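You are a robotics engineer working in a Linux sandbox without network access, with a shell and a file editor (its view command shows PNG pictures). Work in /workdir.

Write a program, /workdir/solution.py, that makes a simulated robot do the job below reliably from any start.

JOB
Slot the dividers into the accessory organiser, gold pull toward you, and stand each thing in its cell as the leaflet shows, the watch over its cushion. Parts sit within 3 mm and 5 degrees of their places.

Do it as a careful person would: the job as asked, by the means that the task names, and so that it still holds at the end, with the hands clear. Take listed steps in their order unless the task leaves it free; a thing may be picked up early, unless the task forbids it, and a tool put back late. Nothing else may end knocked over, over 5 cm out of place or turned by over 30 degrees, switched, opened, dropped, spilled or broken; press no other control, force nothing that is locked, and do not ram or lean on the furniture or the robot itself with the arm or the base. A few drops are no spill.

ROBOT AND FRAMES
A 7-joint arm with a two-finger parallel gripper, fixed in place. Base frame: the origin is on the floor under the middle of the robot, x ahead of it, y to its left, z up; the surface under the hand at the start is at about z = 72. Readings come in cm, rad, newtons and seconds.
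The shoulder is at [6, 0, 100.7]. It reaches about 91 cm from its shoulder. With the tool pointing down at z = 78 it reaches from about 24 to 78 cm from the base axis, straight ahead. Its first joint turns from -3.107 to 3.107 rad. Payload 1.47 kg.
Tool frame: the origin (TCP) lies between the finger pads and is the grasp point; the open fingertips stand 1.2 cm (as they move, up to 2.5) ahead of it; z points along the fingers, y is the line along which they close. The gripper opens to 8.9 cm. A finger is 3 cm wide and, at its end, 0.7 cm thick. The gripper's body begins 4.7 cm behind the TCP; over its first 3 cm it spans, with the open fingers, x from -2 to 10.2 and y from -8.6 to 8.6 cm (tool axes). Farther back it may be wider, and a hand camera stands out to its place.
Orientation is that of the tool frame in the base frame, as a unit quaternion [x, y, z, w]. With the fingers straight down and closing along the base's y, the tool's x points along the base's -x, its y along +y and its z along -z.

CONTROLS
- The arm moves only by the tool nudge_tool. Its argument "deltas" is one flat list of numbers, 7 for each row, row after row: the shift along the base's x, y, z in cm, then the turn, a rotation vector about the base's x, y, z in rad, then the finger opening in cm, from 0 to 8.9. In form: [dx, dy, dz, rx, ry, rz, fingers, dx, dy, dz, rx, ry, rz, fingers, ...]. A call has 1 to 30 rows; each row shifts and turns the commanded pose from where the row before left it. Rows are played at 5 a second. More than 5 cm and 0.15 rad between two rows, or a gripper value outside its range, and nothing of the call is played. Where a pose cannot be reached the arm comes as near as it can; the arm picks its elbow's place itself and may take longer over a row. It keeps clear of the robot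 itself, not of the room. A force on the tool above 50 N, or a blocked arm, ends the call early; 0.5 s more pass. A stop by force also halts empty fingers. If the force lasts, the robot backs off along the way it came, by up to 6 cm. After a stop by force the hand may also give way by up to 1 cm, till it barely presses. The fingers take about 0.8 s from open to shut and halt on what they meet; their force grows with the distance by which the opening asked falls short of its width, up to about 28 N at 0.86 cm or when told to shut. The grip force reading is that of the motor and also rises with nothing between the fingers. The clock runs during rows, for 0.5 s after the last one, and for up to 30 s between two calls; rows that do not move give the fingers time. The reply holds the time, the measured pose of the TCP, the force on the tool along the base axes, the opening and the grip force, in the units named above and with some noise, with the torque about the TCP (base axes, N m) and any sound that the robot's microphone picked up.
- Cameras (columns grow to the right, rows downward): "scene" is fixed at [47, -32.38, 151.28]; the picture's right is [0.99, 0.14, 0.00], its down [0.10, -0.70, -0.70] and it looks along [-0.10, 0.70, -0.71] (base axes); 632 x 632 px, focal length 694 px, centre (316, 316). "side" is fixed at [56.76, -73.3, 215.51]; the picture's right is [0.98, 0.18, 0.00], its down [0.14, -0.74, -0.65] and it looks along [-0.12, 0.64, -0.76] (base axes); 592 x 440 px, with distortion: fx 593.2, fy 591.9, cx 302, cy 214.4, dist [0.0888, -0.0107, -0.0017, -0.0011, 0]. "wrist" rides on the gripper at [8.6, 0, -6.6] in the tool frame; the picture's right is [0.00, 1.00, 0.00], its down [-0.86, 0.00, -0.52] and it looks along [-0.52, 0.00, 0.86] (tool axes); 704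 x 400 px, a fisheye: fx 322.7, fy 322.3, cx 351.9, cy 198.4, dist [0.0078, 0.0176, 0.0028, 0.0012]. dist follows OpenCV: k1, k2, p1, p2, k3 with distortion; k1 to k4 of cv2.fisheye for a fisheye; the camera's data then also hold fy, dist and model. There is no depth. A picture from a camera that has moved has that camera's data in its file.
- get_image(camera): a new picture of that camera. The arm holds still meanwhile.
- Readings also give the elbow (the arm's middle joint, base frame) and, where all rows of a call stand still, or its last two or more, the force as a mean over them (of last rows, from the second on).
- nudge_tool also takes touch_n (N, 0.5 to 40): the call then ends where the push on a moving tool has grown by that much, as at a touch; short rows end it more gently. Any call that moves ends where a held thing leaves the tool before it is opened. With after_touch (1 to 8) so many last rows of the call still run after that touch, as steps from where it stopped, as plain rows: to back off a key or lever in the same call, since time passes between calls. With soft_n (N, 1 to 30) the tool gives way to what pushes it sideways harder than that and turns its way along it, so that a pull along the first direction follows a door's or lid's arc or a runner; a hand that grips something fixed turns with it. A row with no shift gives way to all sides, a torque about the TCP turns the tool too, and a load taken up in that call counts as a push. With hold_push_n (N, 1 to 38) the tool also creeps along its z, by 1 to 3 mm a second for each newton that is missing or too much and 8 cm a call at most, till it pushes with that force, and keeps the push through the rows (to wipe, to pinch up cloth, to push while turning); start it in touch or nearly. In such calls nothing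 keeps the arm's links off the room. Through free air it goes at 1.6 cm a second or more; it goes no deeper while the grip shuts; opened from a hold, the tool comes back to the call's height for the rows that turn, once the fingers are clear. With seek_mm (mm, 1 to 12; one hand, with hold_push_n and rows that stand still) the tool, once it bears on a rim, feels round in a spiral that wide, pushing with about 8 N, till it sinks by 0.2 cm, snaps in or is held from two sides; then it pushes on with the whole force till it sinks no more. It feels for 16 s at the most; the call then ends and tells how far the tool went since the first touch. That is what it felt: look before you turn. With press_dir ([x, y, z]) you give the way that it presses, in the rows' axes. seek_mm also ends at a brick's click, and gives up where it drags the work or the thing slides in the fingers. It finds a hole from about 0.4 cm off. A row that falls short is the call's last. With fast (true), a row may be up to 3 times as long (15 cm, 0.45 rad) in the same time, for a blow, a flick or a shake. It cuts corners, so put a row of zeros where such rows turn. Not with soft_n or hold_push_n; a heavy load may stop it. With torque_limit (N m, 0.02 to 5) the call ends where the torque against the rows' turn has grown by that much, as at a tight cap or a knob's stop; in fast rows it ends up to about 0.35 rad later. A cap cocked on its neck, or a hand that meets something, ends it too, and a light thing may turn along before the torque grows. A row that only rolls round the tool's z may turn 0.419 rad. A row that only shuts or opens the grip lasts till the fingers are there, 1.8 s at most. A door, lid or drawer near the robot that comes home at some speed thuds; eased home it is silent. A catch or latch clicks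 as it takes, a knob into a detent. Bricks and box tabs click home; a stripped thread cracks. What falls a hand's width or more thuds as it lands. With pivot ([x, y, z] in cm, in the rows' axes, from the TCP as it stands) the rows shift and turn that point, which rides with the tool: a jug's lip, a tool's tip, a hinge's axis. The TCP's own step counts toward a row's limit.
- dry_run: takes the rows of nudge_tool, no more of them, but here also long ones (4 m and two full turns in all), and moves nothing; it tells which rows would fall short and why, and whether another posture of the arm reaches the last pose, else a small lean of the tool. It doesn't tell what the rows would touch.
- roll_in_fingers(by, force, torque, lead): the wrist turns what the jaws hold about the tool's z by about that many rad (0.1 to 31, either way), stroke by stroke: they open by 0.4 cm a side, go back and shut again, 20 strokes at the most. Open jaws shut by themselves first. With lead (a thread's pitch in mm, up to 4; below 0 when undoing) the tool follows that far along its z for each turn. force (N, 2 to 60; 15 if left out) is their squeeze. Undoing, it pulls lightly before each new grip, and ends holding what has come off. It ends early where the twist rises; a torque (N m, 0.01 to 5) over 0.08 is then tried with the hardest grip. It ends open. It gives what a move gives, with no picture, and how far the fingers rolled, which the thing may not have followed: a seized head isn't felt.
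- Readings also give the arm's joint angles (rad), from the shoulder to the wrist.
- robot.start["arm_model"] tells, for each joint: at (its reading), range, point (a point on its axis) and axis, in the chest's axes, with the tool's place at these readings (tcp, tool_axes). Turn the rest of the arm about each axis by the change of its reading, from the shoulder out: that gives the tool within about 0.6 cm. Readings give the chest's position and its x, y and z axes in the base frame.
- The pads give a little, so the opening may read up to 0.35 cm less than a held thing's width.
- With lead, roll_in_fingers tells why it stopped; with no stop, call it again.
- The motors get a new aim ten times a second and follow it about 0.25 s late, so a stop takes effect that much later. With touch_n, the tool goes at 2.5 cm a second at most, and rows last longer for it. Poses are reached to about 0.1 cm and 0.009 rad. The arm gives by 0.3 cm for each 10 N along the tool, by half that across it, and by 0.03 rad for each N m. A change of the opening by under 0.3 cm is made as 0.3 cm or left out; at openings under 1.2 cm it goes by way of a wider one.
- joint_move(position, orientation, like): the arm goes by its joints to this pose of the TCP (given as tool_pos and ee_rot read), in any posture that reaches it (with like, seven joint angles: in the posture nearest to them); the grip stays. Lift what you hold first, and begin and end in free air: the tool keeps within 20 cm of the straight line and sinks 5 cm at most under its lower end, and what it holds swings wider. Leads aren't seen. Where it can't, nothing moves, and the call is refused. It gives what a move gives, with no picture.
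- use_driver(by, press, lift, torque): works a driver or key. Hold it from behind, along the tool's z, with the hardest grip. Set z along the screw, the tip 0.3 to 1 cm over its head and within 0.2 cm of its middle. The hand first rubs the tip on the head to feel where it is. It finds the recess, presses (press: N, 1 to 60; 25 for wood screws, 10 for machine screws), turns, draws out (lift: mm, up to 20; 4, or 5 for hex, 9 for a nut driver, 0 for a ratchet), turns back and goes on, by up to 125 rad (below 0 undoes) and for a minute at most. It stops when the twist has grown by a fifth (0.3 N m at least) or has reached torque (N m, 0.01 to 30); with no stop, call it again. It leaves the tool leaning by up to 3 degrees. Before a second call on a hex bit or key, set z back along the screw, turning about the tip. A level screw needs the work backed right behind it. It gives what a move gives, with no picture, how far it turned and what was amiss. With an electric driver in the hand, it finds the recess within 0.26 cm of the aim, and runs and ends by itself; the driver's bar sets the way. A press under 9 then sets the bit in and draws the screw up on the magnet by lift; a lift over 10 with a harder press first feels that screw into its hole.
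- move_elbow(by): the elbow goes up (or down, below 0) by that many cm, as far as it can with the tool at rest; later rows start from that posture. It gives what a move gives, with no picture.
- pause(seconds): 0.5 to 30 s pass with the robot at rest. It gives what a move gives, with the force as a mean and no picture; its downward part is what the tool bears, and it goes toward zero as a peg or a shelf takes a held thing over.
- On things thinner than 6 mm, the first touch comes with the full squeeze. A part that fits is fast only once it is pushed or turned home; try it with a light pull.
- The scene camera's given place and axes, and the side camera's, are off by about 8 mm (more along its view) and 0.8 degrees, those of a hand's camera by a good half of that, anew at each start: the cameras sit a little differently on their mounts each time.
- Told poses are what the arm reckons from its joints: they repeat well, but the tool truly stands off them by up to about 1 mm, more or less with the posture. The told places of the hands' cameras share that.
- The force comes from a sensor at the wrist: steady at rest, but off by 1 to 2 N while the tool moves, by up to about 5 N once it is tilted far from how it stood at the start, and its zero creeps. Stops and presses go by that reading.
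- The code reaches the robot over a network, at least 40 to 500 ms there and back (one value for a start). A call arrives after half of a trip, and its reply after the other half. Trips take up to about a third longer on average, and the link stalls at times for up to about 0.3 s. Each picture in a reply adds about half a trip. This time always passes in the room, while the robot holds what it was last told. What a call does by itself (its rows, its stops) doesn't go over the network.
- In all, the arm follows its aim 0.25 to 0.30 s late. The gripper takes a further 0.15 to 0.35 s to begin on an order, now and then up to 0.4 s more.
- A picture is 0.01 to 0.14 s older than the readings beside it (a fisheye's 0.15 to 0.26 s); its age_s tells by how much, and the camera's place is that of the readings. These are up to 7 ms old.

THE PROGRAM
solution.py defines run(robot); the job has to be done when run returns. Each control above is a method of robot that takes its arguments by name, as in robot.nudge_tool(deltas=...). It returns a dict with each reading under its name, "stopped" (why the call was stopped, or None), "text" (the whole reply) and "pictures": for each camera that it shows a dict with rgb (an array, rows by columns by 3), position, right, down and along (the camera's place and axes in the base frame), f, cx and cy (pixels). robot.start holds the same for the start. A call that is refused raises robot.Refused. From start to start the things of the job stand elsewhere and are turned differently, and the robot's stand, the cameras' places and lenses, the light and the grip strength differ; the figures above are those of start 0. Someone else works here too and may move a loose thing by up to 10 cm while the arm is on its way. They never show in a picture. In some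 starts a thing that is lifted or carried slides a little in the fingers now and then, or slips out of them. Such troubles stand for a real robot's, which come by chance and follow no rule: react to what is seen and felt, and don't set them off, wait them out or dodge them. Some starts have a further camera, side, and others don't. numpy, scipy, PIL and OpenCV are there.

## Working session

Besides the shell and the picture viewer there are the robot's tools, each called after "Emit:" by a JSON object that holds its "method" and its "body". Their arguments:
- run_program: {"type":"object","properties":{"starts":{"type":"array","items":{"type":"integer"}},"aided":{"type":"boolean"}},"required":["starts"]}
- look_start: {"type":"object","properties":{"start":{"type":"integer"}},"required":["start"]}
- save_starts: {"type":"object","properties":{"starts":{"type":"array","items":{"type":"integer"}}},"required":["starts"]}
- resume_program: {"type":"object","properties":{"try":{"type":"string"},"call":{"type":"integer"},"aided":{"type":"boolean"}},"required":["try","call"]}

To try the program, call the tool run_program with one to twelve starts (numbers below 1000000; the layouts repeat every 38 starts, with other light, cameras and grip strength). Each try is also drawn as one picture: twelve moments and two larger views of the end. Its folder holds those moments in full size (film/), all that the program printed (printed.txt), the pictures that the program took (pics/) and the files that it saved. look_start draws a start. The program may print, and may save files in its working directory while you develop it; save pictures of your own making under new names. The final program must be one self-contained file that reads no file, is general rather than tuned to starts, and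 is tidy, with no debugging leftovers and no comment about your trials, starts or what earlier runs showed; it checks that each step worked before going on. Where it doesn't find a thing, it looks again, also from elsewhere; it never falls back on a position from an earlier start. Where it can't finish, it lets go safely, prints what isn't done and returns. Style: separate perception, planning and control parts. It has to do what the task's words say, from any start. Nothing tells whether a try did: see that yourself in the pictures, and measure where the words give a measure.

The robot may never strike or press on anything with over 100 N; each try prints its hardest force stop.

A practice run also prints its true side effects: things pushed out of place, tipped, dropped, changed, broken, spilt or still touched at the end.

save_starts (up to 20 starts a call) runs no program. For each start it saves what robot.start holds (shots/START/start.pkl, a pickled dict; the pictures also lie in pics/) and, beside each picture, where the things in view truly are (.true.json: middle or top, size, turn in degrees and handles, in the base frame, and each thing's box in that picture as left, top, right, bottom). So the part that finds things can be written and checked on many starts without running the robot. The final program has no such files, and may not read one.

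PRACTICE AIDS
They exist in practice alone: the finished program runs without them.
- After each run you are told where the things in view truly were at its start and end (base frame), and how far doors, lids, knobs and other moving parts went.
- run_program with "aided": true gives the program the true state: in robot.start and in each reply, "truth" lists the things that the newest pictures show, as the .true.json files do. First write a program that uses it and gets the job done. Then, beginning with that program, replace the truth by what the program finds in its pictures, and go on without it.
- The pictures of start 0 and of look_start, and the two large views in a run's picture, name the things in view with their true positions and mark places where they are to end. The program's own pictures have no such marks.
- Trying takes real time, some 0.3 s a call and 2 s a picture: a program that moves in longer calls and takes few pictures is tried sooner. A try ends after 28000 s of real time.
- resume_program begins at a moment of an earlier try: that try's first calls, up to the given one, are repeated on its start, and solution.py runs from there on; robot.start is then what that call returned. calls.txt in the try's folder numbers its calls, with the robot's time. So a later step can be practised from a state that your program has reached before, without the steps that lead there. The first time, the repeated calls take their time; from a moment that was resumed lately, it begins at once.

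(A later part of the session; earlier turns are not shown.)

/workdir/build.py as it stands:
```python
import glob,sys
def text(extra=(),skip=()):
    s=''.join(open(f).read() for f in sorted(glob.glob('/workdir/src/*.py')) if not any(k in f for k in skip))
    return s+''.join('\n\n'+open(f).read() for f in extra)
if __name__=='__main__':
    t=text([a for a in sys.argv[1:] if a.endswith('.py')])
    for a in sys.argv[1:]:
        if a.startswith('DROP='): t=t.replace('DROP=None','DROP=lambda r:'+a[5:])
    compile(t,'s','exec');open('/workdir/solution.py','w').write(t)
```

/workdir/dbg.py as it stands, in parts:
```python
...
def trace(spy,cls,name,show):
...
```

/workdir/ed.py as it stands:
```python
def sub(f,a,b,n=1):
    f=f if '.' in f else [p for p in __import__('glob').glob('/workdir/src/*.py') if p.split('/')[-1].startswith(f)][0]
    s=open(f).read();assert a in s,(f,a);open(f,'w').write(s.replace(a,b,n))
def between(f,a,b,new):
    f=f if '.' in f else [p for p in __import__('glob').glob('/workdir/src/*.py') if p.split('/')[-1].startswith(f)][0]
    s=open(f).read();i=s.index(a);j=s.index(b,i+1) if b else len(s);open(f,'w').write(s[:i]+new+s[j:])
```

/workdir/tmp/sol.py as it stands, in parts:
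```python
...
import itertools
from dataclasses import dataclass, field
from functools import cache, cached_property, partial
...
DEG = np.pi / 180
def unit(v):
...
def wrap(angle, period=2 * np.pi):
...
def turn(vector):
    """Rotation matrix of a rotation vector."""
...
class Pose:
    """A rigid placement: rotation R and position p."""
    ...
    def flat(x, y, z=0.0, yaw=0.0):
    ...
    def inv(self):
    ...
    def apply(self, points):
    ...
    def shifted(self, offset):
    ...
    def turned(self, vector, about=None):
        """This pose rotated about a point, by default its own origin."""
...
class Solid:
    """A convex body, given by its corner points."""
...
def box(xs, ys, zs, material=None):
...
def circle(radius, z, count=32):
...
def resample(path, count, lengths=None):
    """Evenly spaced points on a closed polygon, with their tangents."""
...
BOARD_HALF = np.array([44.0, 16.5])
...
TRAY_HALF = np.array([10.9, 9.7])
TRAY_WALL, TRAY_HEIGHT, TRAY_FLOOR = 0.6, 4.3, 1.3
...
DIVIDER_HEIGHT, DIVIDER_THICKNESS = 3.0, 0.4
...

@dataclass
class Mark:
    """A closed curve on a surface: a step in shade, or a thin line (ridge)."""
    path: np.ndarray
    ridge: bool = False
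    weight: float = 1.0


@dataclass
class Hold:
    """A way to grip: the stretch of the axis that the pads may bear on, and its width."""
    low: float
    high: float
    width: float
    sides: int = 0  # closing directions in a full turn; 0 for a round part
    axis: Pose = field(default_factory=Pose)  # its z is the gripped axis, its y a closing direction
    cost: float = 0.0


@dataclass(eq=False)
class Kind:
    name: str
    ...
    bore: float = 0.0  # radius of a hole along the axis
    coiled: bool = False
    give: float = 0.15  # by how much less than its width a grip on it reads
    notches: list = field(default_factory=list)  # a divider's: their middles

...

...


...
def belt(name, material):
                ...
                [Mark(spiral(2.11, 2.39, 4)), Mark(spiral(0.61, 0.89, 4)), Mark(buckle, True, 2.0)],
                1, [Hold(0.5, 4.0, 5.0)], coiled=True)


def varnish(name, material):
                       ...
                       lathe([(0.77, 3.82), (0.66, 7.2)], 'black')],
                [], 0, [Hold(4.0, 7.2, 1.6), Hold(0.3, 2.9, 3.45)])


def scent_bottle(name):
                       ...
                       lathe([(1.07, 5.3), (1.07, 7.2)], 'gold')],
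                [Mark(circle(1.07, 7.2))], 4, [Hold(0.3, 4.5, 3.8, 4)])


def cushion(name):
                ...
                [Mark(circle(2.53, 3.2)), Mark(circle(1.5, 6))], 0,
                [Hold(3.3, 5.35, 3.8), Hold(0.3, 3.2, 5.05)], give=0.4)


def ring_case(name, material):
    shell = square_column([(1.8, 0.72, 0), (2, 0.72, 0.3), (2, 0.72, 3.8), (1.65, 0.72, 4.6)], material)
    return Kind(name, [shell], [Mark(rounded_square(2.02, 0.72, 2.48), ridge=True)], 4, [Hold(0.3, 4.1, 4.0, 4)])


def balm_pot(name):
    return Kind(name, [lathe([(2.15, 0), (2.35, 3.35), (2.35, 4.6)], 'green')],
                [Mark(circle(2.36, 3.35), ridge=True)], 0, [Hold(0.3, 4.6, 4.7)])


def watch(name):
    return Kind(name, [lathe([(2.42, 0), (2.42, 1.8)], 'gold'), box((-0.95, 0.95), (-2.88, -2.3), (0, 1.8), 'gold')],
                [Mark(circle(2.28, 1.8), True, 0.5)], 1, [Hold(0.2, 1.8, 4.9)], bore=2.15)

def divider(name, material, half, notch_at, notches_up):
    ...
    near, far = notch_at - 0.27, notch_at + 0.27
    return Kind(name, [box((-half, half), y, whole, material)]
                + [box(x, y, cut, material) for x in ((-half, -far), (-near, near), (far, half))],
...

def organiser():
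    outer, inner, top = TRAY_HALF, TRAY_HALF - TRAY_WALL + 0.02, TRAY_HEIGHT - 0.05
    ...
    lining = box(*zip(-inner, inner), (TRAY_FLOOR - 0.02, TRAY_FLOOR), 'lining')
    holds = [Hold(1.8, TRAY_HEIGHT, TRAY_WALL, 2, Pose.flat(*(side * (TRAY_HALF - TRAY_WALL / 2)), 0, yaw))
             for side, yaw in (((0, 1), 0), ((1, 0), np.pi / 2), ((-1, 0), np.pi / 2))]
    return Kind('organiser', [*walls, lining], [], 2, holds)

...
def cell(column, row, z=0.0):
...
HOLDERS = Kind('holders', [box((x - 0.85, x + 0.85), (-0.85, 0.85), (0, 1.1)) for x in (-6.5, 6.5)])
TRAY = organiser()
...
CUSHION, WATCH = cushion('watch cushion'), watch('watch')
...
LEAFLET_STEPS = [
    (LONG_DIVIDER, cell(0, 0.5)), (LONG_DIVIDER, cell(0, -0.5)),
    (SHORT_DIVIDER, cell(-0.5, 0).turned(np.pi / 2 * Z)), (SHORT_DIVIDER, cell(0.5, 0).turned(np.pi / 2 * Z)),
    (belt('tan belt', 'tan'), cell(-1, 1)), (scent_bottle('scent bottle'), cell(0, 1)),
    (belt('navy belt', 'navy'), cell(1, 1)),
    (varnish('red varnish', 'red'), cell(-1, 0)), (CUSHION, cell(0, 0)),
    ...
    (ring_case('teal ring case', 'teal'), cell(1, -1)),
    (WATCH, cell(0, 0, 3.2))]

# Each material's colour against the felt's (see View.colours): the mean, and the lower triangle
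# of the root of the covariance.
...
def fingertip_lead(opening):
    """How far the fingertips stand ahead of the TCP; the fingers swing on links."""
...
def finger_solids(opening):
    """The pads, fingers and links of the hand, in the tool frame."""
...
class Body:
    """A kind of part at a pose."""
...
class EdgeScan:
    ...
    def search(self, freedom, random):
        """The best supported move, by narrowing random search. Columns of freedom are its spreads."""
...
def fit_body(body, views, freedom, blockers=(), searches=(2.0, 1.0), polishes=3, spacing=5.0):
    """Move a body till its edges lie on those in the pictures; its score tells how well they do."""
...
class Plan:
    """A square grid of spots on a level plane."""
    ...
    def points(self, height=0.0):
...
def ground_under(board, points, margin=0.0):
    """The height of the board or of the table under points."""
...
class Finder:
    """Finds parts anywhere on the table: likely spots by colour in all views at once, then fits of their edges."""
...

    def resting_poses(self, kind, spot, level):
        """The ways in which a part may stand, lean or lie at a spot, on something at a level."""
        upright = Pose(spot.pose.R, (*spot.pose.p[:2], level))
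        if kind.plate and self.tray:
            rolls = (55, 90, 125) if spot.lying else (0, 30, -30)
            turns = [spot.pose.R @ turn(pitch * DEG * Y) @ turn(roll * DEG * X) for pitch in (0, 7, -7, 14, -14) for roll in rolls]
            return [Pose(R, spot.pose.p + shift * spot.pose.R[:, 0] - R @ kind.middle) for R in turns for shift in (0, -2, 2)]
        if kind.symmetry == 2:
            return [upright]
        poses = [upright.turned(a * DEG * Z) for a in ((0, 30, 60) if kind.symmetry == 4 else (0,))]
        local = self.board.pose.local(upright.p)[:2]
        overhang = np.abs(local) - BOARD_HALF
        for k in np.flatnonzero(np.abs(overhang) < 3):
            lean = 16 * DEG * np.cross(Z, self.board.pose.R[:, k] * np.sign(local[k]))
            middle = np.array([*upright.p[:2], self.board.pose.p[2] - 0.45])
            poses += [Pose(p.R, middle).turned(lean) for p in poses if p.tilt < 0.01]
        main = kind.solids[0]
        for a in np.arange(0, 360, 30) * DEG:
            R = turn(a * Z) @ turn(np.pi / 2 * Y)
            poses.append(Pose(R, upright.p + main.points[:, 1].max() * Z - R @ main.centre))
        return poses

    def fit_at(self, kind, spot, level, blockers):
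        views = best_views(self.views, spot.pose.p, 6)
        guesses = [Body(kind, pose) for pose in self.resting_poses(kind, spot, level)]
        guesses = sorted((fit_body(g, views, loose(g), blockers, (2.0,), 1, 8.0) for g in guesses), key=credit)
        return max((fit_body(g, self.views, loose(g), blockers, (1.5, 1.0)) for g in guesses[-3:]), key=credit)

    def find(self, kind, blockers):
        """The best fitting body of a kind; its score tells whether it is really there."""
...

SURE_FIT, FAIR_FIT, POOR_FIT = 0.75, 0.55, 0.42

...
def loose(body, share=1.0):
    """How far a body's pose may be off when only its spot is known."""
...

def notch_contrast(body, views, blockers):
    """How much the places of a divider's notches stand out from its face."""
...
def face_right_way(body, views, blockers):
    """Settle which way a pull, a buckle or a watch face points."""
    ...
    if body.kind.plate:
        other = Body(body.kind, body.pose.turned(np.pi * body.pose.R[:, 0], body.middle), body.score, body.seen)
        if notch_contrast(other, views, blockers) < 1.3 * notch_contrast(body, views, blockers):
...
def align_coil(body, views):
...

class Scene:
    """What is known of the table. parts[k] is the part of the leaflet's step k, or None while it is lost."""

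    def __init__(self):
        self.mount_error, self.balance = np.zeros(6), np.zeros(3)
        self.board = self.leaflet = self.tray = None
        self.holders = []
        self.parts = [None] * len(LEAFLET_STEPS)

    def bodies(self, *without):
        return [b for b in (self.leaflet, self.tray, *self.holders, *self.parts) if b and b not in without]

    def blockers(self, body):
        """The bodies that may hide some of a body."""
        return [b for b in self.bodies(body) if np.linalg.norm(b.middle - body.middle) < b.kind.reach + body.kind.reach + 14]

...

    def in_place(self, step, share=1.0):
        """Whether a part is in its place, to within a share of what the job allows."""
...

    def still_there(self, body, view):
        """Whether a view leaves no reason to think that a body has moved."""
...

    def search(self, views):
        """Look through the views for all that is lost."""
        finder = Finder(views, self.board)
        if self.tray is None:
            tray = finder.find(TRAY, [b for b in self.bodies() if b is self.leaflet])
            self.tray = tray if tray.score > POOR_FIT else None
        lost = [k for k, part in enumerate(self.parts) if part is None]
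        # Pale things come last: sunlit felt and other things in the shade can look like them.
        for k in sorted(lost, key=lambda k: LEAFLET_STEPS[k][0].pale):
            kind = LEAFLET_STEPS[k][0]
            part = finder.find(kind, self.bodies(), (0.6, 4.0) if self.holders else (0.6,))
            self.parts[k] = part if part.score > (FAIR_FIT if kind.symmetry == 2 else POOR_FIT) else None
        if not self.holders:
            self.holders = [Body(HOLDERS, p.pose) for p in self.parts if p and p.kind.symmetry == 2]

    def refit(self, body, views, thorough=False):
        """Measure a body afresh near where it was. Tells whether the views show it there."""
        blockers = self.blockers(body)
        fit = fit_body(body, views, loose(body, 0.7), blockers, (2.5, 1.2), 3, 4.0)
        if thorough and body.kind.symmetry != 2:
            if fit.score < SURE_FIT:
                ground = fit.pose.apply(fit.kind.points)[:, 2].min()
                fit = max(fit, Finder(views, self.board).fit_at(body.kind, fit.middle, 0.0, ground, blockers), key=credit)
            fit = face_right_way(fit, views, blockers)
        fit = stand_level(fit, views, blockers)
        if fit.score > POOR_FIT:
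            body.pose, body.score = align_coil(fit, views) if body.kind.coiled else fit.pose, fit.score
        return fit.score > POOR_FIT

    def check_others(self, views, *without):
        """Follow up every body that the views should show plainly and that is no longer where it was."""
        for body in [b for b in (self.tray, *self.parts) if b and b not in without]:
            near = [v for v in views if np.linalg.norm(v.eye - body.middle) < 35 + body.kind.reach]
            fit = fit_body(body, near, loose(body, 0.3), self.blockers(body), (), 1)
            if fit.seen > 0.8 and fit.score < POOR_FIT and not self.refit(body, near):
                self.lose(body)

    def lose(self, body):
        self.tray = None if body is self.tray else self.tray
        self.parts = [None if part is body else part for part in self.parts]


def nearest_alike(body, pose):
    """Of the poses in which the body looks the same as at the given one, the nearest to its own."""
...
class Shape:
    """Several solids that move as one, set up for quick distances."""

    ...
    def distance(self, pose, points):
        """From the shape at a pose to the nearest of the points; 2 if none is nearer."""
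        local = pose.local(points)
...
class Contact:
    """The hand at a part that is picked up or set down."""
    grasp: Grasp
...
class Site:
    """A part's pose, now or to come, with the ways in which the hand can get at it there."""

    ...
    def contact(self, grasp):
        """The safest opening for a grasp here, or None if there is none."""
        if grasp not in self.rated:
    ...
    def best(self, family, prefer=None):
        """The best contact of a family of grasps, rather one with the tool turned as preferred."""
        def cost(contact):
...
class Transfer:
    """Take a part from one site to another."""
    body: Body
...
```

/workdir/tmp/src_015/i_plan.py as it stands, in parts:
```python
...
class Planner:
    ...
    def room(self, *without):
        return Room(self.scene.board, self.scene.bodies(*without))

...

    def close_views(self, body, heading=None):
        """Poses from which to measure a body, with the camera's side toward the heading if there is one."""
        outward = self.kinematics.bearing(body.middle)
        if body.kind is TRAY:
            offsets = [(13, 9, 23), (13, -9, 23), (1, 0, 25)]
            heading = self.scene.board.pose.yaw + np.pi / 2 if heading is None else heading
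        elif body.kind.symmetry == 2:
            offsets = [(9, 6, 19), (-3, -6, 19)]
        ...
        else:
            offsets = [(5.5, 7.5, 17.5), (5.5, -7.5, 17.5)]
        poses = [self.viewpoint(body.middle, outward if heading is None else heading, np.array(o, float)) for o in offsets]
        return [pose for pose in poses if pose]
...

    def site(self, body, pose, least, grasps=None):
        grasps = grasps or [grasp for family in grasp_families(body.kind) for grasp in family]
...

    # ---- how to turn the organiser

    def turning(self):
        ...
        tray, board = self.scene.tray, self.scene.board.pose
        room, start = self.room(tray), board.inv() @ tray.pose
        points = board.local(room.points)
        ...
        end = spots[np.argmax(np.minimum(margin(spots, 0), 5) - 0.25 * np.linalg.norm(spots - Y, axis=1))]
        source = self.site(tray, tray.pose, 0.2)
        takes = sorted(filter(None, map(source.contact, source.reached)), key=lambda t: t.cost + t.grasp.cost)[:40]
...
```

```bash
cd /workdir && cp -r src tmp/src_pre && cat > tmp/edit1.py <<'EOF'
import sys; sys.path.insert(0,'/workdir')
from ed import *
between('b_kit','@dataclass\nclass Hold:','@dataclass(eq=False)\nclass Kind','''@dataclass
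class Hold:
    """A way to grip: the stretch of an axis that the pads may bear on, and the width across it."""
    low: float
    high: float
    width: float
    axis: Pose = field(default_factory=Pose)  # its z is the gripped axis, its y the closing direction
    cost: float = 0.0
    pitches: range = range(-168, 181, 12)  # of the fingers against the axis, in degrees


def end_to_end(height, radius):
    """A hold on the foot and the top of a thing that lies on its side."""
    return Hold(-radius, radius, height, Pose(turn(np.pi / 2 * X), height / 2 * Z), 1.5, range(-24, 25, 24))


''')
sub('b_kit',"    coiled: bool = False\n","    coiled: bool = False\n    drum: bool = False  # looks much the same either way up\n")
sub('b_kit',"1, [Hold(0.5, 4.0, 5.0)], coiled=True)","1, [Hold(0.5, 4.0, 5.0), end_to_end(4.0, 2.1)], coiled=True, drum=True)")
sub('b_kit',"[Hold(4.0, 7.2, 1.6), Hold(0.3, 2.9, 3.45)])","[Hold(4.0, 7.2, 1.6), Hold(0.3, 2.9, 3.45), end_to_end(7.2, 0.6)])")
sub('b_kit',"4, [Hold(0.3, 4.5, 3.8, 4)])","4, [Hold(0.3, 4.5, 3.8), end_to_end(7.2, 1.0)])")
sub('b_kit',"Hold(0.3, 3.2, 5.05)], give","Hold(0.3, 3.2, 5.05), end_to_end(6.0, 1.5)], give")
sub('b_kit',"ridge=True)], 4, [Hold(0.3, 4.1, 4.0, 4)])","ridge=True)], 4,\n                [Hold(0.3, 4.1, 4.0), end_to_end(4.6, 1.6)], drum=True)")
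sub('b_kit',"0, [Hold(0.3, 4.6, 4.7)])","0, [Hold(0.3, 4.6, 4.7), end_to_end(4.6, 2.1)], drum=True)")
sub('b_kit',"1, [Hold(0.2, 1.8, 4.9)], bore","1, [Hold(0.2, 1.8, 4.9), end_to_end(1.8, 2.4)], bore")
between('b_kit',"    return Kind(name, [box((-half, half), y","def organiser",'''    solids = [box((-half, half), y, whole, material)] + [box(x, y, cut, material) for x in ((-half, -far), (-near, near), (far, half))]
    holds = [Hold(0.3, DIVIDER_HEIGHT, DIVIDER_THICKNESS, Pose(p=x * X), 0.25 * abs(x)) for x in (0, 1.2, -1.2, 6.2, -6.2, 7.5, -7.5)]
    return Kind(name, solids, [], 2, holds, notches=[np.array([x, 0, np.mean(cut)]) for x in (-notch_at, notch_at)])


''')
between('b_kit',"    holds = [Hold(1.8, TRAY_HEIGHT","    return Kind('organiser'",'''    holds = [Hold(1.8, TRAY_HEIGHT, TRAY_WALL, Pose.flat(*(side * (TRAY_HALF - TRAY_WALL / 2)), 0, yaw + flip), 0, range(-48, 49, 12))
             for side, yaw in (((0, 1), 0), ((1, 0), np.pi / 2), ((-1, 0), np.pi / 2)) for flip in (0, np.pi)]
''')
sub('b_kit',"    (WATCH, cell(0, 0, 3.2))]\n","    (WATCH, cell(0, 0, 3.2))]\nDIVIDER_STEPS, THING_STEPS = range(4), range(4, len(LEAFLET_STEPS))\n")
EOF
python3 tmp/edit1.py
cat > src/h_grasp.py <<'EOF'


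FULL_OPENING = 8.9
CARRY_HEIGHT = 9.0  # over the board: above the tallest thing
MOST_LEAN = 62 * DEG
GAPS = (1.1, 0.6, 0.35, 0.2)  # between a part and each open finger


class Shape:
    """Several solids that move as one, set up for quick distances."""

    def __init__(self, solids):
        most = max(len(s.planes) for s in solids)
        planes = np.array([np.resize(s.planes, (most, 4)) for s in solids]).transpose(1, 0, 2)
        self.normals, self.offsets = planes[..., :3].reshape(-1, 3), planes[..., 3, None]
        self.corners = np.vstack([s.points for s in solids])
        self.low, self.high = self.corners.min(0) - 2, self.corners.max(0) + 2

    def distance(self, pose, points):
        """From the shape at a pose to the nearest of the points; 2 if none is nearer."""
        local = pose.local(points)
        local = local[np.all((local > self.low) & (local < self.high), 1)].astype(np.float32)
        planes = (self.normals @ local.T).reshape(*self.offsets.shape[:2], -1) + self.offsets
        return float(planes.max(0).min(initial=2.0))


@cache
def _hand_shape(opening):
    wrist = Solid(np.vstack([circle(r, z, 8) for r, z in ((5.0, -8.5), (6.5, -14), (6.5, -30))]))
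    return Shape([*finger_solids(opening), box((-2.2, 2.2), (-4.3, 4.3), (-9, -4.7)),
                  box((0, 10.2), (-2.5, 2.5), (-10, -4.7)), wrist])


def hand_shape(opening):
    return _hand_shape(round(min(opening, FULL_OPENING) * 20) / 20)


@cache
def crate(kind):
    return Shape([box(*zip(kind.points.min(0), kind.points.max(0)))])


@dataclass(eq=False)
class Grasp:
    tool: Pose  # in the part's frame
    width: float
    cost: float = 0.0
    sink: float = 0.0  # how much further the fingers feel their way, down to what the part lies on


def hold_grasps(hold):
    """The grasps in which the pads bear on enough of a hold."""
    tip, axis = fingertip_lead(hold.width), np.arange(hold.low + 0.025, hold.high, 0.05)[:, None] * Z
    for pitch in np.array(hold.pitches) * DEG:
        R = pointing_down(0) @ turn(pitch * Y)
        spacing = 0.45 if pitch and hold.high > 2 else 0.225
        for depth in (1.0, 0.2) if 0.5 < abs(np.sin(pitch)) < 0.94 else (1.0,):
            for height in np.arange(hold.high + 0.6, hold.low - 0.6, -spacing):
                tool = Pose(R, height * Z - (tip - depth) * R[:, 2])
                x, _, z = tool.local(axis).T
                bearing = 0.05 * np.sum((np.abs(x) < 1.4) & (z < tip) & (z > tip - 3.8))
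                if bearing >= 0.75:
                    yield Grasp(hold.axis @ tool, hold.width, hold.cost + min(abs(pitch) / 0.5, 2) + 0.5 * (1 - depth)
                                + 1.2 * max(0, 1.8 - bearing) + 0.1 * max(0, 2.6 - bearing))


def edge_grasps(kind):
    """Grasps on the long edges of a divider that lies flat, with the fingertips just above it."""
    for x, roll, pitch, flip in itertools.product(np.linspace(-8, 8, 7), np.arange(-30, 31, 10) * DEG,
                                                  np.arange(-24, 25, 12) * DEG, (0, np.pi)):
        R = turn((np.pi / 2 + roll) * X) @ turn(pitch * Y) @ turn(flip * Z)
        reach = fingertip_lead(DIVIDER_HEIGHT) + 0.3 + 1.5 * (abs(np.tan(pitch)) - abs(np.sin(roll)))
        yield Grasp(Pose(R, kind.middle + x * X - reach * R[:, 2]), DIVIDER_HEIGHT,
                    3 + 0.15 * abs(x) + 2 * abs(roll) + 3 * abs(pitch), 1.0)


@cache
def grasp_families(kind):
    """All grasps of a kind, best first. Those of one family differ only by a turn about the part's axis."""
    def fits(grasp):
        return all(hand_shape(grasp.width + 0.3).distance(grasp.tool @ Pose(p=d * Z), kind.skin) > 0.02 for d in (0.4, -2))
    count = 1 if kind is TRAY else kind.symmetry if kind.symmetry > 1 else 24
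    spins, families = [Pose.flat(0, 0, 0, 2 * np.pi * k / count) for k in range(count)], []
    for grasp in itertools.chain(*map(hold_grasps, kind.holds), edge_grasps(kind) if kind.plate else ()):
        if kind.symmetry == 1 or fits(grasp):
            family = [replace(grasp, tool=spin @ grasp.tool) for spin in spins]
            families.append(list(filter(fits, family)) if kind.symmetry == 1 else family)
    return sorted(filter(None, families), key=lambda family: family[0].cost)


@cache
def exact_families(kind):
    """The same, for moves after which a buckle or a watch face has to point the right way."""
    families = grasp_families(kind)
    return [[grasp] for family in families for grasp in family] if kind.symmetry == 1 else families


class Room:
    """What the hand has to keep clear of: the ground, and points on the things that stand on it."""

    def __init__(self, board, skins):
        self.board, self.points = board, np.vstack([np.empty((0, 3)), *skins])

    def around(self, point, radius):
        return Room(self.board, [self.points[np.linalg.norm(self.points - point, axis=1) < radius]])

    def headroom(self, shape, pose):
        corners = pose.apply(shape.corners)
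        return (corners[:, 2] - ground_under(self.board, corners, 0.6)).min()

    def clearance(self, shape, pose):
        return min(shape.distance(pose, self.points), self.headroom(shape, pose))


@dataclass
class Contact:
    """The hand at a part that is picked up or set down."""
    grasp: Grasp
    tool: Pose
    opening: float
    leeway: float
    cost: float


@dataclass(eq=False)
class Site:
    """A part's pose, now or to come, with the ways in which the hand can get at it there."""
    kinematics: Kinematics
    room: Room
    kind: Kind
    pose: Pose
    least: float  # leeway that the fingers need
    failed: list  # tool poses at which a grip went wrong
    gaps: tuple = GAPS

    def __post_init__(self):
        self.room = self.room.around(self.pose.p, 42)
        self.safe = self.room.board.pose.p[2] + CARRY_HEIGHT
        self.rise = max(self.safe - self.pose.apply(self.kind.points)[:, 2].min(), 3.0)
        self.rated = {}

    @cached_property
    def reached(self):
        """The grasps that the arm can come to, withdraw from and lift."""
        grasps = [g for family in grasp_families(self.kind) for g in family if self.pose.R[2] @ g.tool.R[:, 2] < -np.cos(MOST_LEAN)]
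        if not grasps:
            return set()
        tools = [self.pose @ g.tool for g in grasps]
        joints, reached = self.kinematics.solve(tools + [self.withdrawn(t) for t in tools] + [self.lifted(t) for t in tools])
        reached = reached.reshape(3, -1).all(0) & (np.ptp(joints.reshape(3, -1, 7), axis=0).max(1) < 1.3)
        return set(itertools.compress(grasps, reached))

    def withdrawn(self, tool):
        return tool @ Pose(p=-Z * np.clip((self.safe + 1.5 - tool.p[2]) / -tool.R[2, 2], 4.0, 12.0))

    def lifted(self, tool):
        return tool.shifted(self.rise * Z)

    def contact(self, grasp):
        """The safest opening for a grasp here, or None if there is none."""
        if grasp not in self.rated:
            self.rated[grasp] = self._rate(grasp) if grasp in self.reached else None
        return self.rated[grasp]

    def _rate(self, grasp):
        tool, shut = self.pose @ grasp.tool, hand_shape(grasp.width)
        headroom = self.room.headroom(shut, tool)
        if headroom < 0.25 or shut.distance(tool, self.room.points) < self.least:
            return None
        leeway, opening = -1.0, None
        for gap in self.gaps:
            if gap > leeway:
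                spread = hand_shape(grasp.width + 2 * gap)
                free = min(spread.distance(tool, self.room.points), gap, 2 * self.room.headroom(spread, tool) + 0.2)
                if free > leeway:
                    leeway, opening = free, min(grasp.width + 2 * gap, FULL_OPENING)
        if leeway < self.least:
            return None
        on_the_way = [(hand_shape(opening), tool @ Pose(p=-3 * Z)), (hand_shape(opening), self.withdrawn(tool)),
                      (shut, tool.shifted(3 * Z)), (shut, self.lifted(tool))]
        if any(shape.distance(pose, self.room.points) < min(leeway, 0.4) - 0.05 for shape, pose in on_the_way):
            return None
        lean = np.arccos(-tool.R[2, 2].clip(-1, 1))
        failures = sum(np.linalg.norm(tool.p - other.p) < 1.5 and abs(tool.R[:, 1] @ other.R[:, 1]) > 0.94 for other in self.failed)
        cost = (lean / 0.7) ** 2 + 2.5 * max(0, 0.5 - leeway) + 0.3 * max(0, 1.0 - leeway) + 1.5 * max(0, 0.5 - headroom)
        return Contact(grasp, tool, opening, leeway, cost + 0.8 * failures)

    def best(self, family, prefer):
        """The best contact of a family of grasps, rather one with the tool turned as preferred."""
        def cost(contact):
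            return contact.cost + 0.03 * (3 - np.trace(prefer.T @ contact.tool.R))
        return min(filter(None, map(self.contact, family)), key=cost, default=None)


@dataclass
class Transfer:
    """Take a part from one site to another."""
    body: Body
    source: Site
    take: Contact
    target: Site
    put: Contact
    cost: float
    final: bool  # whether the target is the part's place in the organiser


class Mover:
    """Plans the moves of one part, as if some others were gone."""

    def __init__(self, kinematics, scene, body, gone=()):
        self.kinematics, self.scene, self.body, self.kind = kinematics, scene, body, body.kind
        others = scene.bodies(body, *gone)
        self.room = Room(scene.board, [b.skin for b in others])
        fixtures = (scene.tray, *scene.holders, *scene.seated())
        self.loose = Room(scene.board, [b.skin for b in others if b not in fixtures and (self.kind, b.kind) != (WATCH, CUSHION)])
        self.source = self.site(body.pose)

    def site(self, pose, least=0.0, gaps=GAPS):
        return Site(self.kinematics, self.room, self.kind, pose, least, self.scene.failed_grips, gaps)

    def margin(self, pose):
        """How far loose things are from the way straight down to a pose."""
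        shape = Shape(self.kind.solids)
        return min(shape.distance(pose.shifted(height * Z), self.loose.points) for height in (0.5, 2, 4, 6))

    def between(self, source, target, families=grasp_families, limit=np.inf, final=False):
        """The cheapest transfer between two sites, if one costs less than the limit."""
        best, away = None, pointing_down(self.scene.board.pose.yaw + np.pi / 2)
        outward = pointing_down(self.kinematics.bearing(source.pose.p))
        for family in families(self.kind):
            if family[0].cost >= limit:
                break
            if source.reached.isdisjoint(family) or not (put := target.best(family, away)):
                continue
            cost = family[0].cost + put.cost * (2 if final else 1)
            if cost < limit and (take := source.best(family, outward)) and cost + take.cost < limit:
                limit = cost + take.cost
                best = Transfer(self.body, source, take, target, put, limit, final)
        return best

    # ---- places to put it down on the way

    def open_poses(self, yaw, roll, count):
        """Poses on the board with room all round, in easy reach and rather near the part."""
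        board, R = self.scene.board.pose, turn((self.scene.board.pose.yaw + yaw * DEG) * Z) @ turn(roll * DEG * X)
        corners = (self.kind.points - self.kind.middle) @ R.T
        spots = Plan(board, BOARD_HALF - 3.5, 1.0).points().reshape(-1, 3)
        rims = spots[:, None] + resample(corners[ConvexHull(corners[:, :2]).vertices] * (1, 1, 0), 16)[0]
        free = KDTree(self.room.points[:, :2]).query(rims[..., :2])[0].min(1)
        range_off = np.abs(np.linalg.norm((spots - self.kinematics.shoulder)[:, :2], axis=1) - 48)
        merit = np.minimum(free, 5.5) - 0.2 * np.maximum(range_off - 10, 0) - 0.02 * np.linalg.norm(spots - self.body.middle, axis=1)
        merit[(free < 1.5) | np.any(np.abs(board.local(rims)[..., :2]) > BOARD_HALF - 1, (1, 2))] = -np.inf
        poses = []
        while len(poses) < count and merit.max() > -np.inf:
            spot = spots[merit.argmax()]
            poses.append(Pose(R, spot - corners[:, 2].min() * Z - R @ self.kind.middle))
            merit[np.linalg.norm(spots - spot, axis=1) < 6] = -np.inf
        return poses

    def open_sites(self, yaws, roll, count):
        ranks = itertools.zip_longest(*(self.open_poses(yaw, roll, count) for yaw in yaws))
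        return [self.site(pose, 0.3) for rank in ranks for pose in rank if pose]

    @cached_property
    def stands(self):
        return self.open_sites({0: (0,), 1: (0, 50, -50, 100, -100), 2: (0, 90), 4: (0, 45)}[self.kind.symmetry], 0, 4)

    @cached_property
    def beds(self):
        return self.open_sites((90, 270, 45, 315, 135, 225, 0, 180), 90, 2)

    @cached_property
    def shelves(self):
        """Sites for a flat divider across a corner of the organiser, from which it can be scooped up by one end."""
        poses = []
        for signs, offset in itertools.product(itertools.product((-1, 1), (-1, 1)), (2.3, -2.3)):
            outward = unit(np.array([*signs, 0.0]))
            R = np.column_stack([np.cross(Z, outward), Z, outward])
            middle = np.r_[signs * TRAY_HALF, TRAY_HEIGHT + DIVIDER_THICKNESS / 2] - 5 * outward + offset * R[:, 0]
            poses.append(self.scene.tray.pose @ Pose(R, middle - R @ self.kind.middle))
        scoops = [(pose, self.scooping(pose)) for pose in poses if self.margin(pose) > 1]
        rated = [(scoop.cost - 2 * min(scoop.take.leeway, 1.2), pose) for pose, scoop in scoops if scoop]
        return [self.site(pose) for _, pose in sorted(rated, key=lambda r: r[0])]

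    # ---- moves

    def to_any(self, source, targets):
        return next(filter(None, (self.between(source, target) for target in targets)), None)

    def straight_to(self, target):
        return self.between(self.source, target, exact_families, final=True)

    def toward(self, target):
        """The move to the part's place, or the first of two by way of a stand if that is much safer."""
        best = self.straight_to(target)
        limit = best.cost - 1.5 if best else np.inf
        if limit < 3 or (best and self.kind.plate):
            return best
        for k, stand in enumerate(self.stands):
            onward = self.between(stand, target, exact_families, limit, True)
            if first := onward and self.between(self.source, stand, exact_families, limit - onward.cost):
                best, limit = first, first.cost + onward.cost
            if best and k >= 2:
                break
        return best

    def scooping(self, pose):
        """A move that stands up a divider whose top edge juts out: the lower finger tips it into the grip."""
        if abs(pose.R[2, 2]) > 0.4:
            return None
        up, angle = pose.R[:, 1] * np.sign(pose.R[2, 1]), 31 * DEG - np.arcsin(pose.R[2, 2])
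        tipping = angle * np.cross(pose.R[:, 2], up)
        tipped = pose.turned(tipping, pose.apply(DIVIDER_HEIGHT * Z)).shifted(DIVIDER_HEIGHT * np.tan(angle) * turn(tipping) @ up)
        return self.to_any(self.site(tipped, 0.3, (2.5,)), self.stands)

    def raising(self, source):
        """A move that stands the part up in the open; for a flat divider, the next of two that do."""
        move = self.to_any(source, self.stands)
        if self.kind.plate:
            return move or self.scooping(source.pose) or self.to_any(source, self.shelves)
        return move

    def laying(self):
        """A move that lays the part down in the open, so that it can be raised from there."""
        for bed in self.beds:
            targets = [bed]
            if self.kind.plate:  # held by its faces, it is let go aslant and falls flat
                targets.append(self.site(bed.pose.turned(45 * DEG * bed.pose.R[:, 0], bed.pose.apply((0, -0.2, DIVIDER_HEIGHT)))))
            if (move := self.to_any(self.source, targets)) and self.raising(bed):
                return move
        return None

    def advance(self, step):
        """The part's own next move toward its place."""
        goal, tumbled = self.scene.goal(step), step in self.scene.tumbled
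        if self.margin(self.body.pose) < -0.5 or self.margin(goal) < -0.1:
            return None
        move = None if tumbled else self.toward(self.site(goal))
        if not move and (tumbled or self.body.pose.tilt > 25 * DEG):
            return self.raising(self.source) or self.laying()
        return move

    def aside(self, point):
        """A move that takes the part well away from a point."""
        def far(sites):
            return [site for site in sites if np.linalg.norm(site.pose.apply(self.kind.middle) - point) > 8 + self.kind.reach]
        if self.margin(self.body.pose) < -0.5:
            return None
        return self.to_any(self.source, far(self.stands)) or self.to_any(self.source, far(self.beds))
EOF
cat > tmp/edit2.py <<'EOF'
import sys; sys.path.insert(0,'/workdir')
from ed import *
sub('a_geo','from dataclasses import dataclass, field','from dataclasses import dataclass, field, replace')
f='/workdir/src/i_plan.py';s=open(f).read().replace('hand(','hand_shape(');open(f,'w').write(s)
sub('i_plan',"return Room(self.scene.board, self.scene.bodies(*without))","return Room(self.scene.board, [body.skin for body in self.scene.bodies(*without)])")
between('i_plan',"        elif body.kind.symmetry == 2:","        else:\n            offsets = [(5.5",'''        elif body.kind.plate:
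            offsets = [(10, 6, 19), (-6, -6, 19)]
            heading = outward + wrap(np.arctan2(*body.pose.R[1::-1, 0]) + np.pi / 2 - outward, np.pi)
''')
sub('i_plan','''    def close_views(self, body, heading=None):
        """Poses from which to measure a body, with the camera's side toward the heading if there is one."""
        outward = self.kinematics.bearing(body.middle)
''','''    def close_views(self, body):
        """Poses from which to measure a body."""
        heading = self.kinematics.bearing(body.middle)
''')
sub('i_plan',"heading = self.scene.board.pose.yaw + np.pi / 2 if heading is None else heading","heading = self.scene.board.pose.yaw + np.pi / 2")
sub('i_plan',"heading = outward + wrap(np.arctan2(*body.pose.R[1::-1, 0]) + np.pi / 2 - outward, np.pi)","heading += wrap(np.arctan2(body.pose.R[1, 0], body.pose.R[0, 0]) + np.pi / 2 - heading, np.pi)")
sub('i_plan',"outward if heading is None else heading, np.array","heading, np.array")
between('i_plan',"    def site(self, body, pose","    # ---- how to turn",'''    def mover(self, body, gone=()):
        return Mover(self.kinematics, self.scene, body, gone)

    def touch_up(self, step):
        """A move that sets a part down again at its place."""
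        mover = self.mover(self.scene.parts[step])
        if mover.margin(mover.body.pose) < -0.5:
            return None
        return mover.straight_to(mover.site(self.scene.goal(step)))

    def transfer(self, step):
        """The next move toward a step's goal: one of its own part, or one that takes a neighbour out of the way."""
        scene, body = self.scene, self.scene.parts[step]
        if move := self.mover(body).advance(step):
            return move
        ends = np.array([body.middle, scene.goal(step).apply(body.kind.middle)])
        near = [(scene.in_place(k), np.linalg.norm(ends - part.middle, axis=1).min(), part) for k, part in enumerate(scene.parts)
                if part and part is not body and part not in scene.seated()]
        near = [part for placed, distance, part in sorted(near, key=lambda n: n[1] + 4 * n[0]) if distance < body.kind.reach + 10]
        for count in range(1, min(len(near), 5) + 1):
            if self.mover(body, near[:count]).advance(step):
                return next(filter(None, (self.mover(other).aside(body.middle) for other in reversed(near[:count]))), None)
        return None

''')
sub('i_plan',"room, start = self.room(tray), board.inv() @ tray.pose","room, start = self.room(tray, *self.scene.contents()), board.inv() @ tray.pose")
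sub('i_plan',"source = self.site(tray, tray.pose, 0.2)","source = self.mover(tray).site(tray.pose, 0.2)")

# finder
between('e_find',"    def resting_poses","    def fit_at",'''    def resting_poses(self, kind, spot, level):
        """The ways in which a part may stand, lean or lie at a spot, on something at a level."""
        upright = Pose(spot.pose.R, (*spot.pose.p[:2], level))
        if kind.plate and self.tray:
            rolls = (55, 90, 125) if spot.lying else (0, 30, -30)
            turns = [spot.pose.R @ turn(pitch * DEG * Y) @ turn(roll * DEG * X) for pitch in (0, 7, -7, 14, -14) for roll in rolls]
            return [Pose(R, spot.pose.p + shift * spot.pose.R[:, 0] - R @ kind.middle) for R in turns for shift in (0, -2, 2)]
        if kind.symmetry == 2:
            return [upright]
        poses = [upright.turned(a * DEG * Z) for a in ((0, 30, 60) if kind.symmetry == 4 else (0,))]
        local = self.board.pose.local(upright.p)[:2]
        overhang = np.abs(local) - BOARD_HALF
        for k in np.flatnonzero(np.abs(overhang) < 3):
            lean = 16 * DEG * np.cross(Z, self.board.pose.R[:, k] * np.sign(local[k]))
            middle = np.array([*upright.p[:2], self.board.pose.p[2] - 0.45])
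            poses += [Pose(p.R, middle).turned(lean) for p in poses if p.tilt < 0.01]
        main, tilts = kind.solids[0], [90]
        if self.tray and np.all(np.abs(self.tray.pose.local(upright.p)[:2]) < TRAY_HALF + 4):
            tilts += [30, 60, 125]
        turns = [turn(a * DEG * Z) @ turn(tilt * DEG * Y) for tilt in tilts for a in range(0, 360, 30)]
        for R in turns + [turn(np.pi * Y)] * bool(self.tray and not (kind.drum or kind.bore)):
            foot = ((kind.points - main.centre) @ R[2]).min()
            poses.append(Pose(R, upright.p - foot * Z - R @ main.centre))
        return poses

''')
between('e_find',"    def find(self, kind, blockers):","SURE_FIT, FAIR_FIT",'''    def doubts(self, body, blockers):
        """How many things speak against a fit: it sinks into the ground, doubles a known part or shows no notches."""
        doubled = any(b.kind is body.kind and np.linalg.norm(b.middle - body.middle) < 1.5 for b in blockers)
        plain = body.kind.plate and self.tray and max(notch_contrast(b, self.views, blockers) for b in (body, upended(body))) < 0.1
        return int(depth_in_ground(self.board, body) > 0.9) + doubled + bool(plain)

    def find(self, kind, blockers):
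        """The best fitting body of a kind; its score tells whether it is really there."""
        if kind.plate and self.tray:
            slices = list(itertools.product((0.4, 1.3, 2.2, 3.1, 4.0, 4.9), (False, True)))
        else:
            slices = [(height, False) for height in ((2.2,) if kind.symmetry == 2 else (0.6, 2.4, 4.2, 5.6) if self.tray else (0.6,))]
        spots = sorted((s for slice_ in slices for s in self.spots(kind, *slice_, 8, blockers)), key=lambda s: -s.strength)
        best = Body(kind, self.board.pose, -1.0)
        for spot in spots[:12 if self.tray else 8]:
            if best.score > (SURE_FIT if spot.strength > 0.6 * spots[0].strength else FAIR_FIT):
                break
            fit = self.fit_at(kind, spot, self.level_under(spot.pose.p, blockers), blockers)
            fit.score -= 0.3 * self.doubts(fit, blockers)
            best = max(best, fit, key=credit) if fit.seen > 0.8 else best
        if best.score < POOR_FIT:
            return best
        return stand_level(face_right_way(best, self.views, blockers), self.views, blockers)

    def level_under(self, point, blockers):
        """The height on which a part seen at a point is likely to rest."""
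        if self.tray and np.all(np.abs(self.tray.pose.local(point)[:2]) < TRAY_HALF):
            return self.tray.pose.p[2] + (TRAY_HEIGHT if point[2] > self.tray.pose.p[2] + TRAY_HEIGHT + 0.5 else TRAY_FLOOR)
        return ground_under(self.board, point)


''')
sub('e_find',"self.level_under(spot.pose.p, blockers)","self.level_under(spot.pose.p)")
sub('e_find',"def level_under(self, point, blockers)","def level_under(self, point)")
sub('e_find',"@dataclass\nclass Spot:",'''def depth_in_ground(board, body):
    corners = body.pose.apply(body.kind.points)
    return (ground_under(board, corners, -0.3) - corners[:, 2]).max()


@dataclass
class Spot:''')
sub('e_find',"def notch_contrast(",'''def upended(body):
    return replace(body, pose=body.pose.turned(np.pi * body.pose.R[:, 0], body.middle))


def notch_contrast(''')
sub('e_find',"other = Body(body.kind, body.pose.turned(np.pi * body.pose.R[:, 0], body.middle), body.score, body.seen)","other = upended(body)")
between('f_scene',"class Scene:","    def bodies",'''class Scene:
    """What is known of the table. parts[k] is the part of the leaflet's step k, or None while it is lost."""

    def __init__(self):
        self.mount_error, self.balance = np.zeros(6), np.zeros(3)
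        self.board = self.leaflet = self.tray = None
        self.holders = []
        self.parts = [None] * len(LEAFLET_STEPS)
        self.packed = {}  # while the organiser is lost: the poses in it of the parts that it holds
        self.search_due = False  # something is lost that has not been looked for
        self.divided = False  # all dividers have been seen to sit in their slots
        self.tumbled = set()  # steps whose part may have come to stand on its head
        self.failed_grips = []

''')
between('f_scene',"    def in_place(","    def still_there",'''    def in_place(self, step, share=0.9):
        """Whether a part is in its place, to within a share of what the job allows."""
        if self.tray is None or self.parts[step] is None or step in self.tumbled:
            return False
        level, height, angle = self.misfit(step)
        if self.parts[step].kind.plate:  # this near and this deep, it can only be in its slots
            return level < 0.4 and height < 0.4 and angle < 4 * DEG
        return level < 0.3 * share and height < 0.6 and angle < 5 * DEG * share

    def seated(self):
        return [self.parts[step] for step in DIVIDER_STEPS if self.in_place(step)]

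    def contents(self):
        return [part for part in self.parts if part and self.tray and self.in_organiser(part)]

    def may_move(self, body):
        return not (self.divided and body.kind.plate)

    def fix_dividers(self):
        """From now on the dividers count as a part of the organiser; the things in the cells will hide them."""
        self.divided = True
        for step in DIVIDER_STEPS:
            self.parts[step].pose = self.goal(step)

    def relocate(self, body, pose):
        """Give a body a new pose; the organiser takes along what it holds."""
        for part in self.contents() if body is self.tray else ():
            part.pose = pose @ body.pose.inv() @ part.pose
        body.pose = pose

    def pull_faces_robot(self, share=0.9):
        return self.tray is not None and abs(wrap(self.tray.pose.yaw - self.board.pose.yaw)) < 5 * DEG * share

''')
between('f_scene',"    def search(self, views):","def nearest_alike",'''    def search(self, views):
        """Look through the views for all that is lost."""
        if self.tray is None:
            tray = Finder(views, self.board).find(TRAY, [self.leaflet])
            if tray.score < POOR_FIT:
                return
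            self.tray = tray
            while self.packed:
                step, pose = self.packed.popitem()
                self.parts[step] = Body(LEAFLET_STEPS[step][0], tray.pose @ pose)
        finder = Finder(views, self.board, self.tray if self.holders else None)
        # Pale things come last: sunlit felt and other things in the shade can look like them.
        for step in sorted((k for k, part in enumerate(self.parts) if part is None), key=lambda k: LEAFLET_STEPS[k][0].pale):
            part = finder.find(LEAFLET_STEPS[step][0], self.bodies())
            self.parts[step] = part if part.score > (FAIR_FIT if part.kind.plate else POOR_FIT) else None
        if not self.holders:
            self.holders = [Body(HOLDERS, part.pose) for part in self.parts if part and part.kind.plate]
        self.search_due = False

    def refit(self, body, views, thorough=False):
        """Measure a body afresh near where it was. Tells whether the views show it there."""
        blockers = self.blockers(body)
        fit = fit_body(body, views, loose(body, 0.7), blockers, (2.5, 1.2), 3, 4.0)
        if thorough:
            fit = self.second_look(body, fit, views, blockers)
        fit = stand_level(fit, views, blockers)
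        if fit.score > POOR_FIT:
            pose = align_coil(fit, views) if body.kind.coiled else fit.pose
            self.relocate(body, pose.shifted(max(depth_in_ground(self.board, fit) - 0.05, 0) * Z))
            body.score = fit.score
        return fit.score > POOR_FIT

    def second_look(self, body, fit, views, blockers):
        """Try the other ways in which a part may rest at its spot, and settle which way it faces."""
        step = self.parts.index(body)
        if fit.kind.plate:
            return face_right_way(fit, views, blockers) if fit.pose.tilt > 25 * DEG else fit
        if fit.score < SURE_FIT:
            finder, foot = Finder(views, self.board, self.tray), fit.pose.apply(fit.kind.points)[:, 2].min()
            fit = max(fit, finder.fit_at(fit.kind, Spot(1.0, Pose(p=fit.middle)), foot, blockers), key=credit)
        fit = face_right_way(fit, views, blockers)
        if fit.kind.drum and (step in self.tumbled or fit.pose.tilt > 35 * DEG):
            other = face_right_way(fit_body(upended(fit), views, loose(fit, 0.4), blockers, (1.2,), 3, 4.0), views, blockers)
            fit = max(fit, other, key=lambda b: b.score - 0.05 * (b.pose.tilt > 145 * DEG))
            # Only in the open do the views show well enough which end is up.
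            self.tumbled.add(step)
            if fit.pose.tilt < 35 * DEG and not self.in_organiser(fit):
                self.tumbled.remove(step)
        return fit

    def check_others(self, views, *without):
        """Follow up every body that the views should show plainly and that is no longer where it was."""
        for body in (self.tray, *self.parts):
            if body in self.bodies(*without) and self.may_move(body):
                near = [v for v in views if np.linalg.norm(v.eye - body.middle) < 35 + body.kind.reach]
                fit = fit_body(body, near, loose(body, 0.3), self.blockers(body), (), 1)
                if fit.seen > 0.8 and fit.score < POOR_FIT and not self.refit(body, near):
                    self.lose(body)

    def lose(self, body, dropped=False):
        if body is self.tray:
            self.packed = {self.parts.index(part): body.pose.inv() @ part.pose for part in self.contents()}
            self.tray = None
        elif dropped and body.kind.drum:
            self.tumbled.add(self.parts.index(body))
        self.parts = [None if part is body or step in self.packed else part for step, part in enumerate(self.parts)]
        self.search_due = True


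''')
EOF
python3 tmp/edit2.py && python3 build.py && echo ok
```

```text
ok
```

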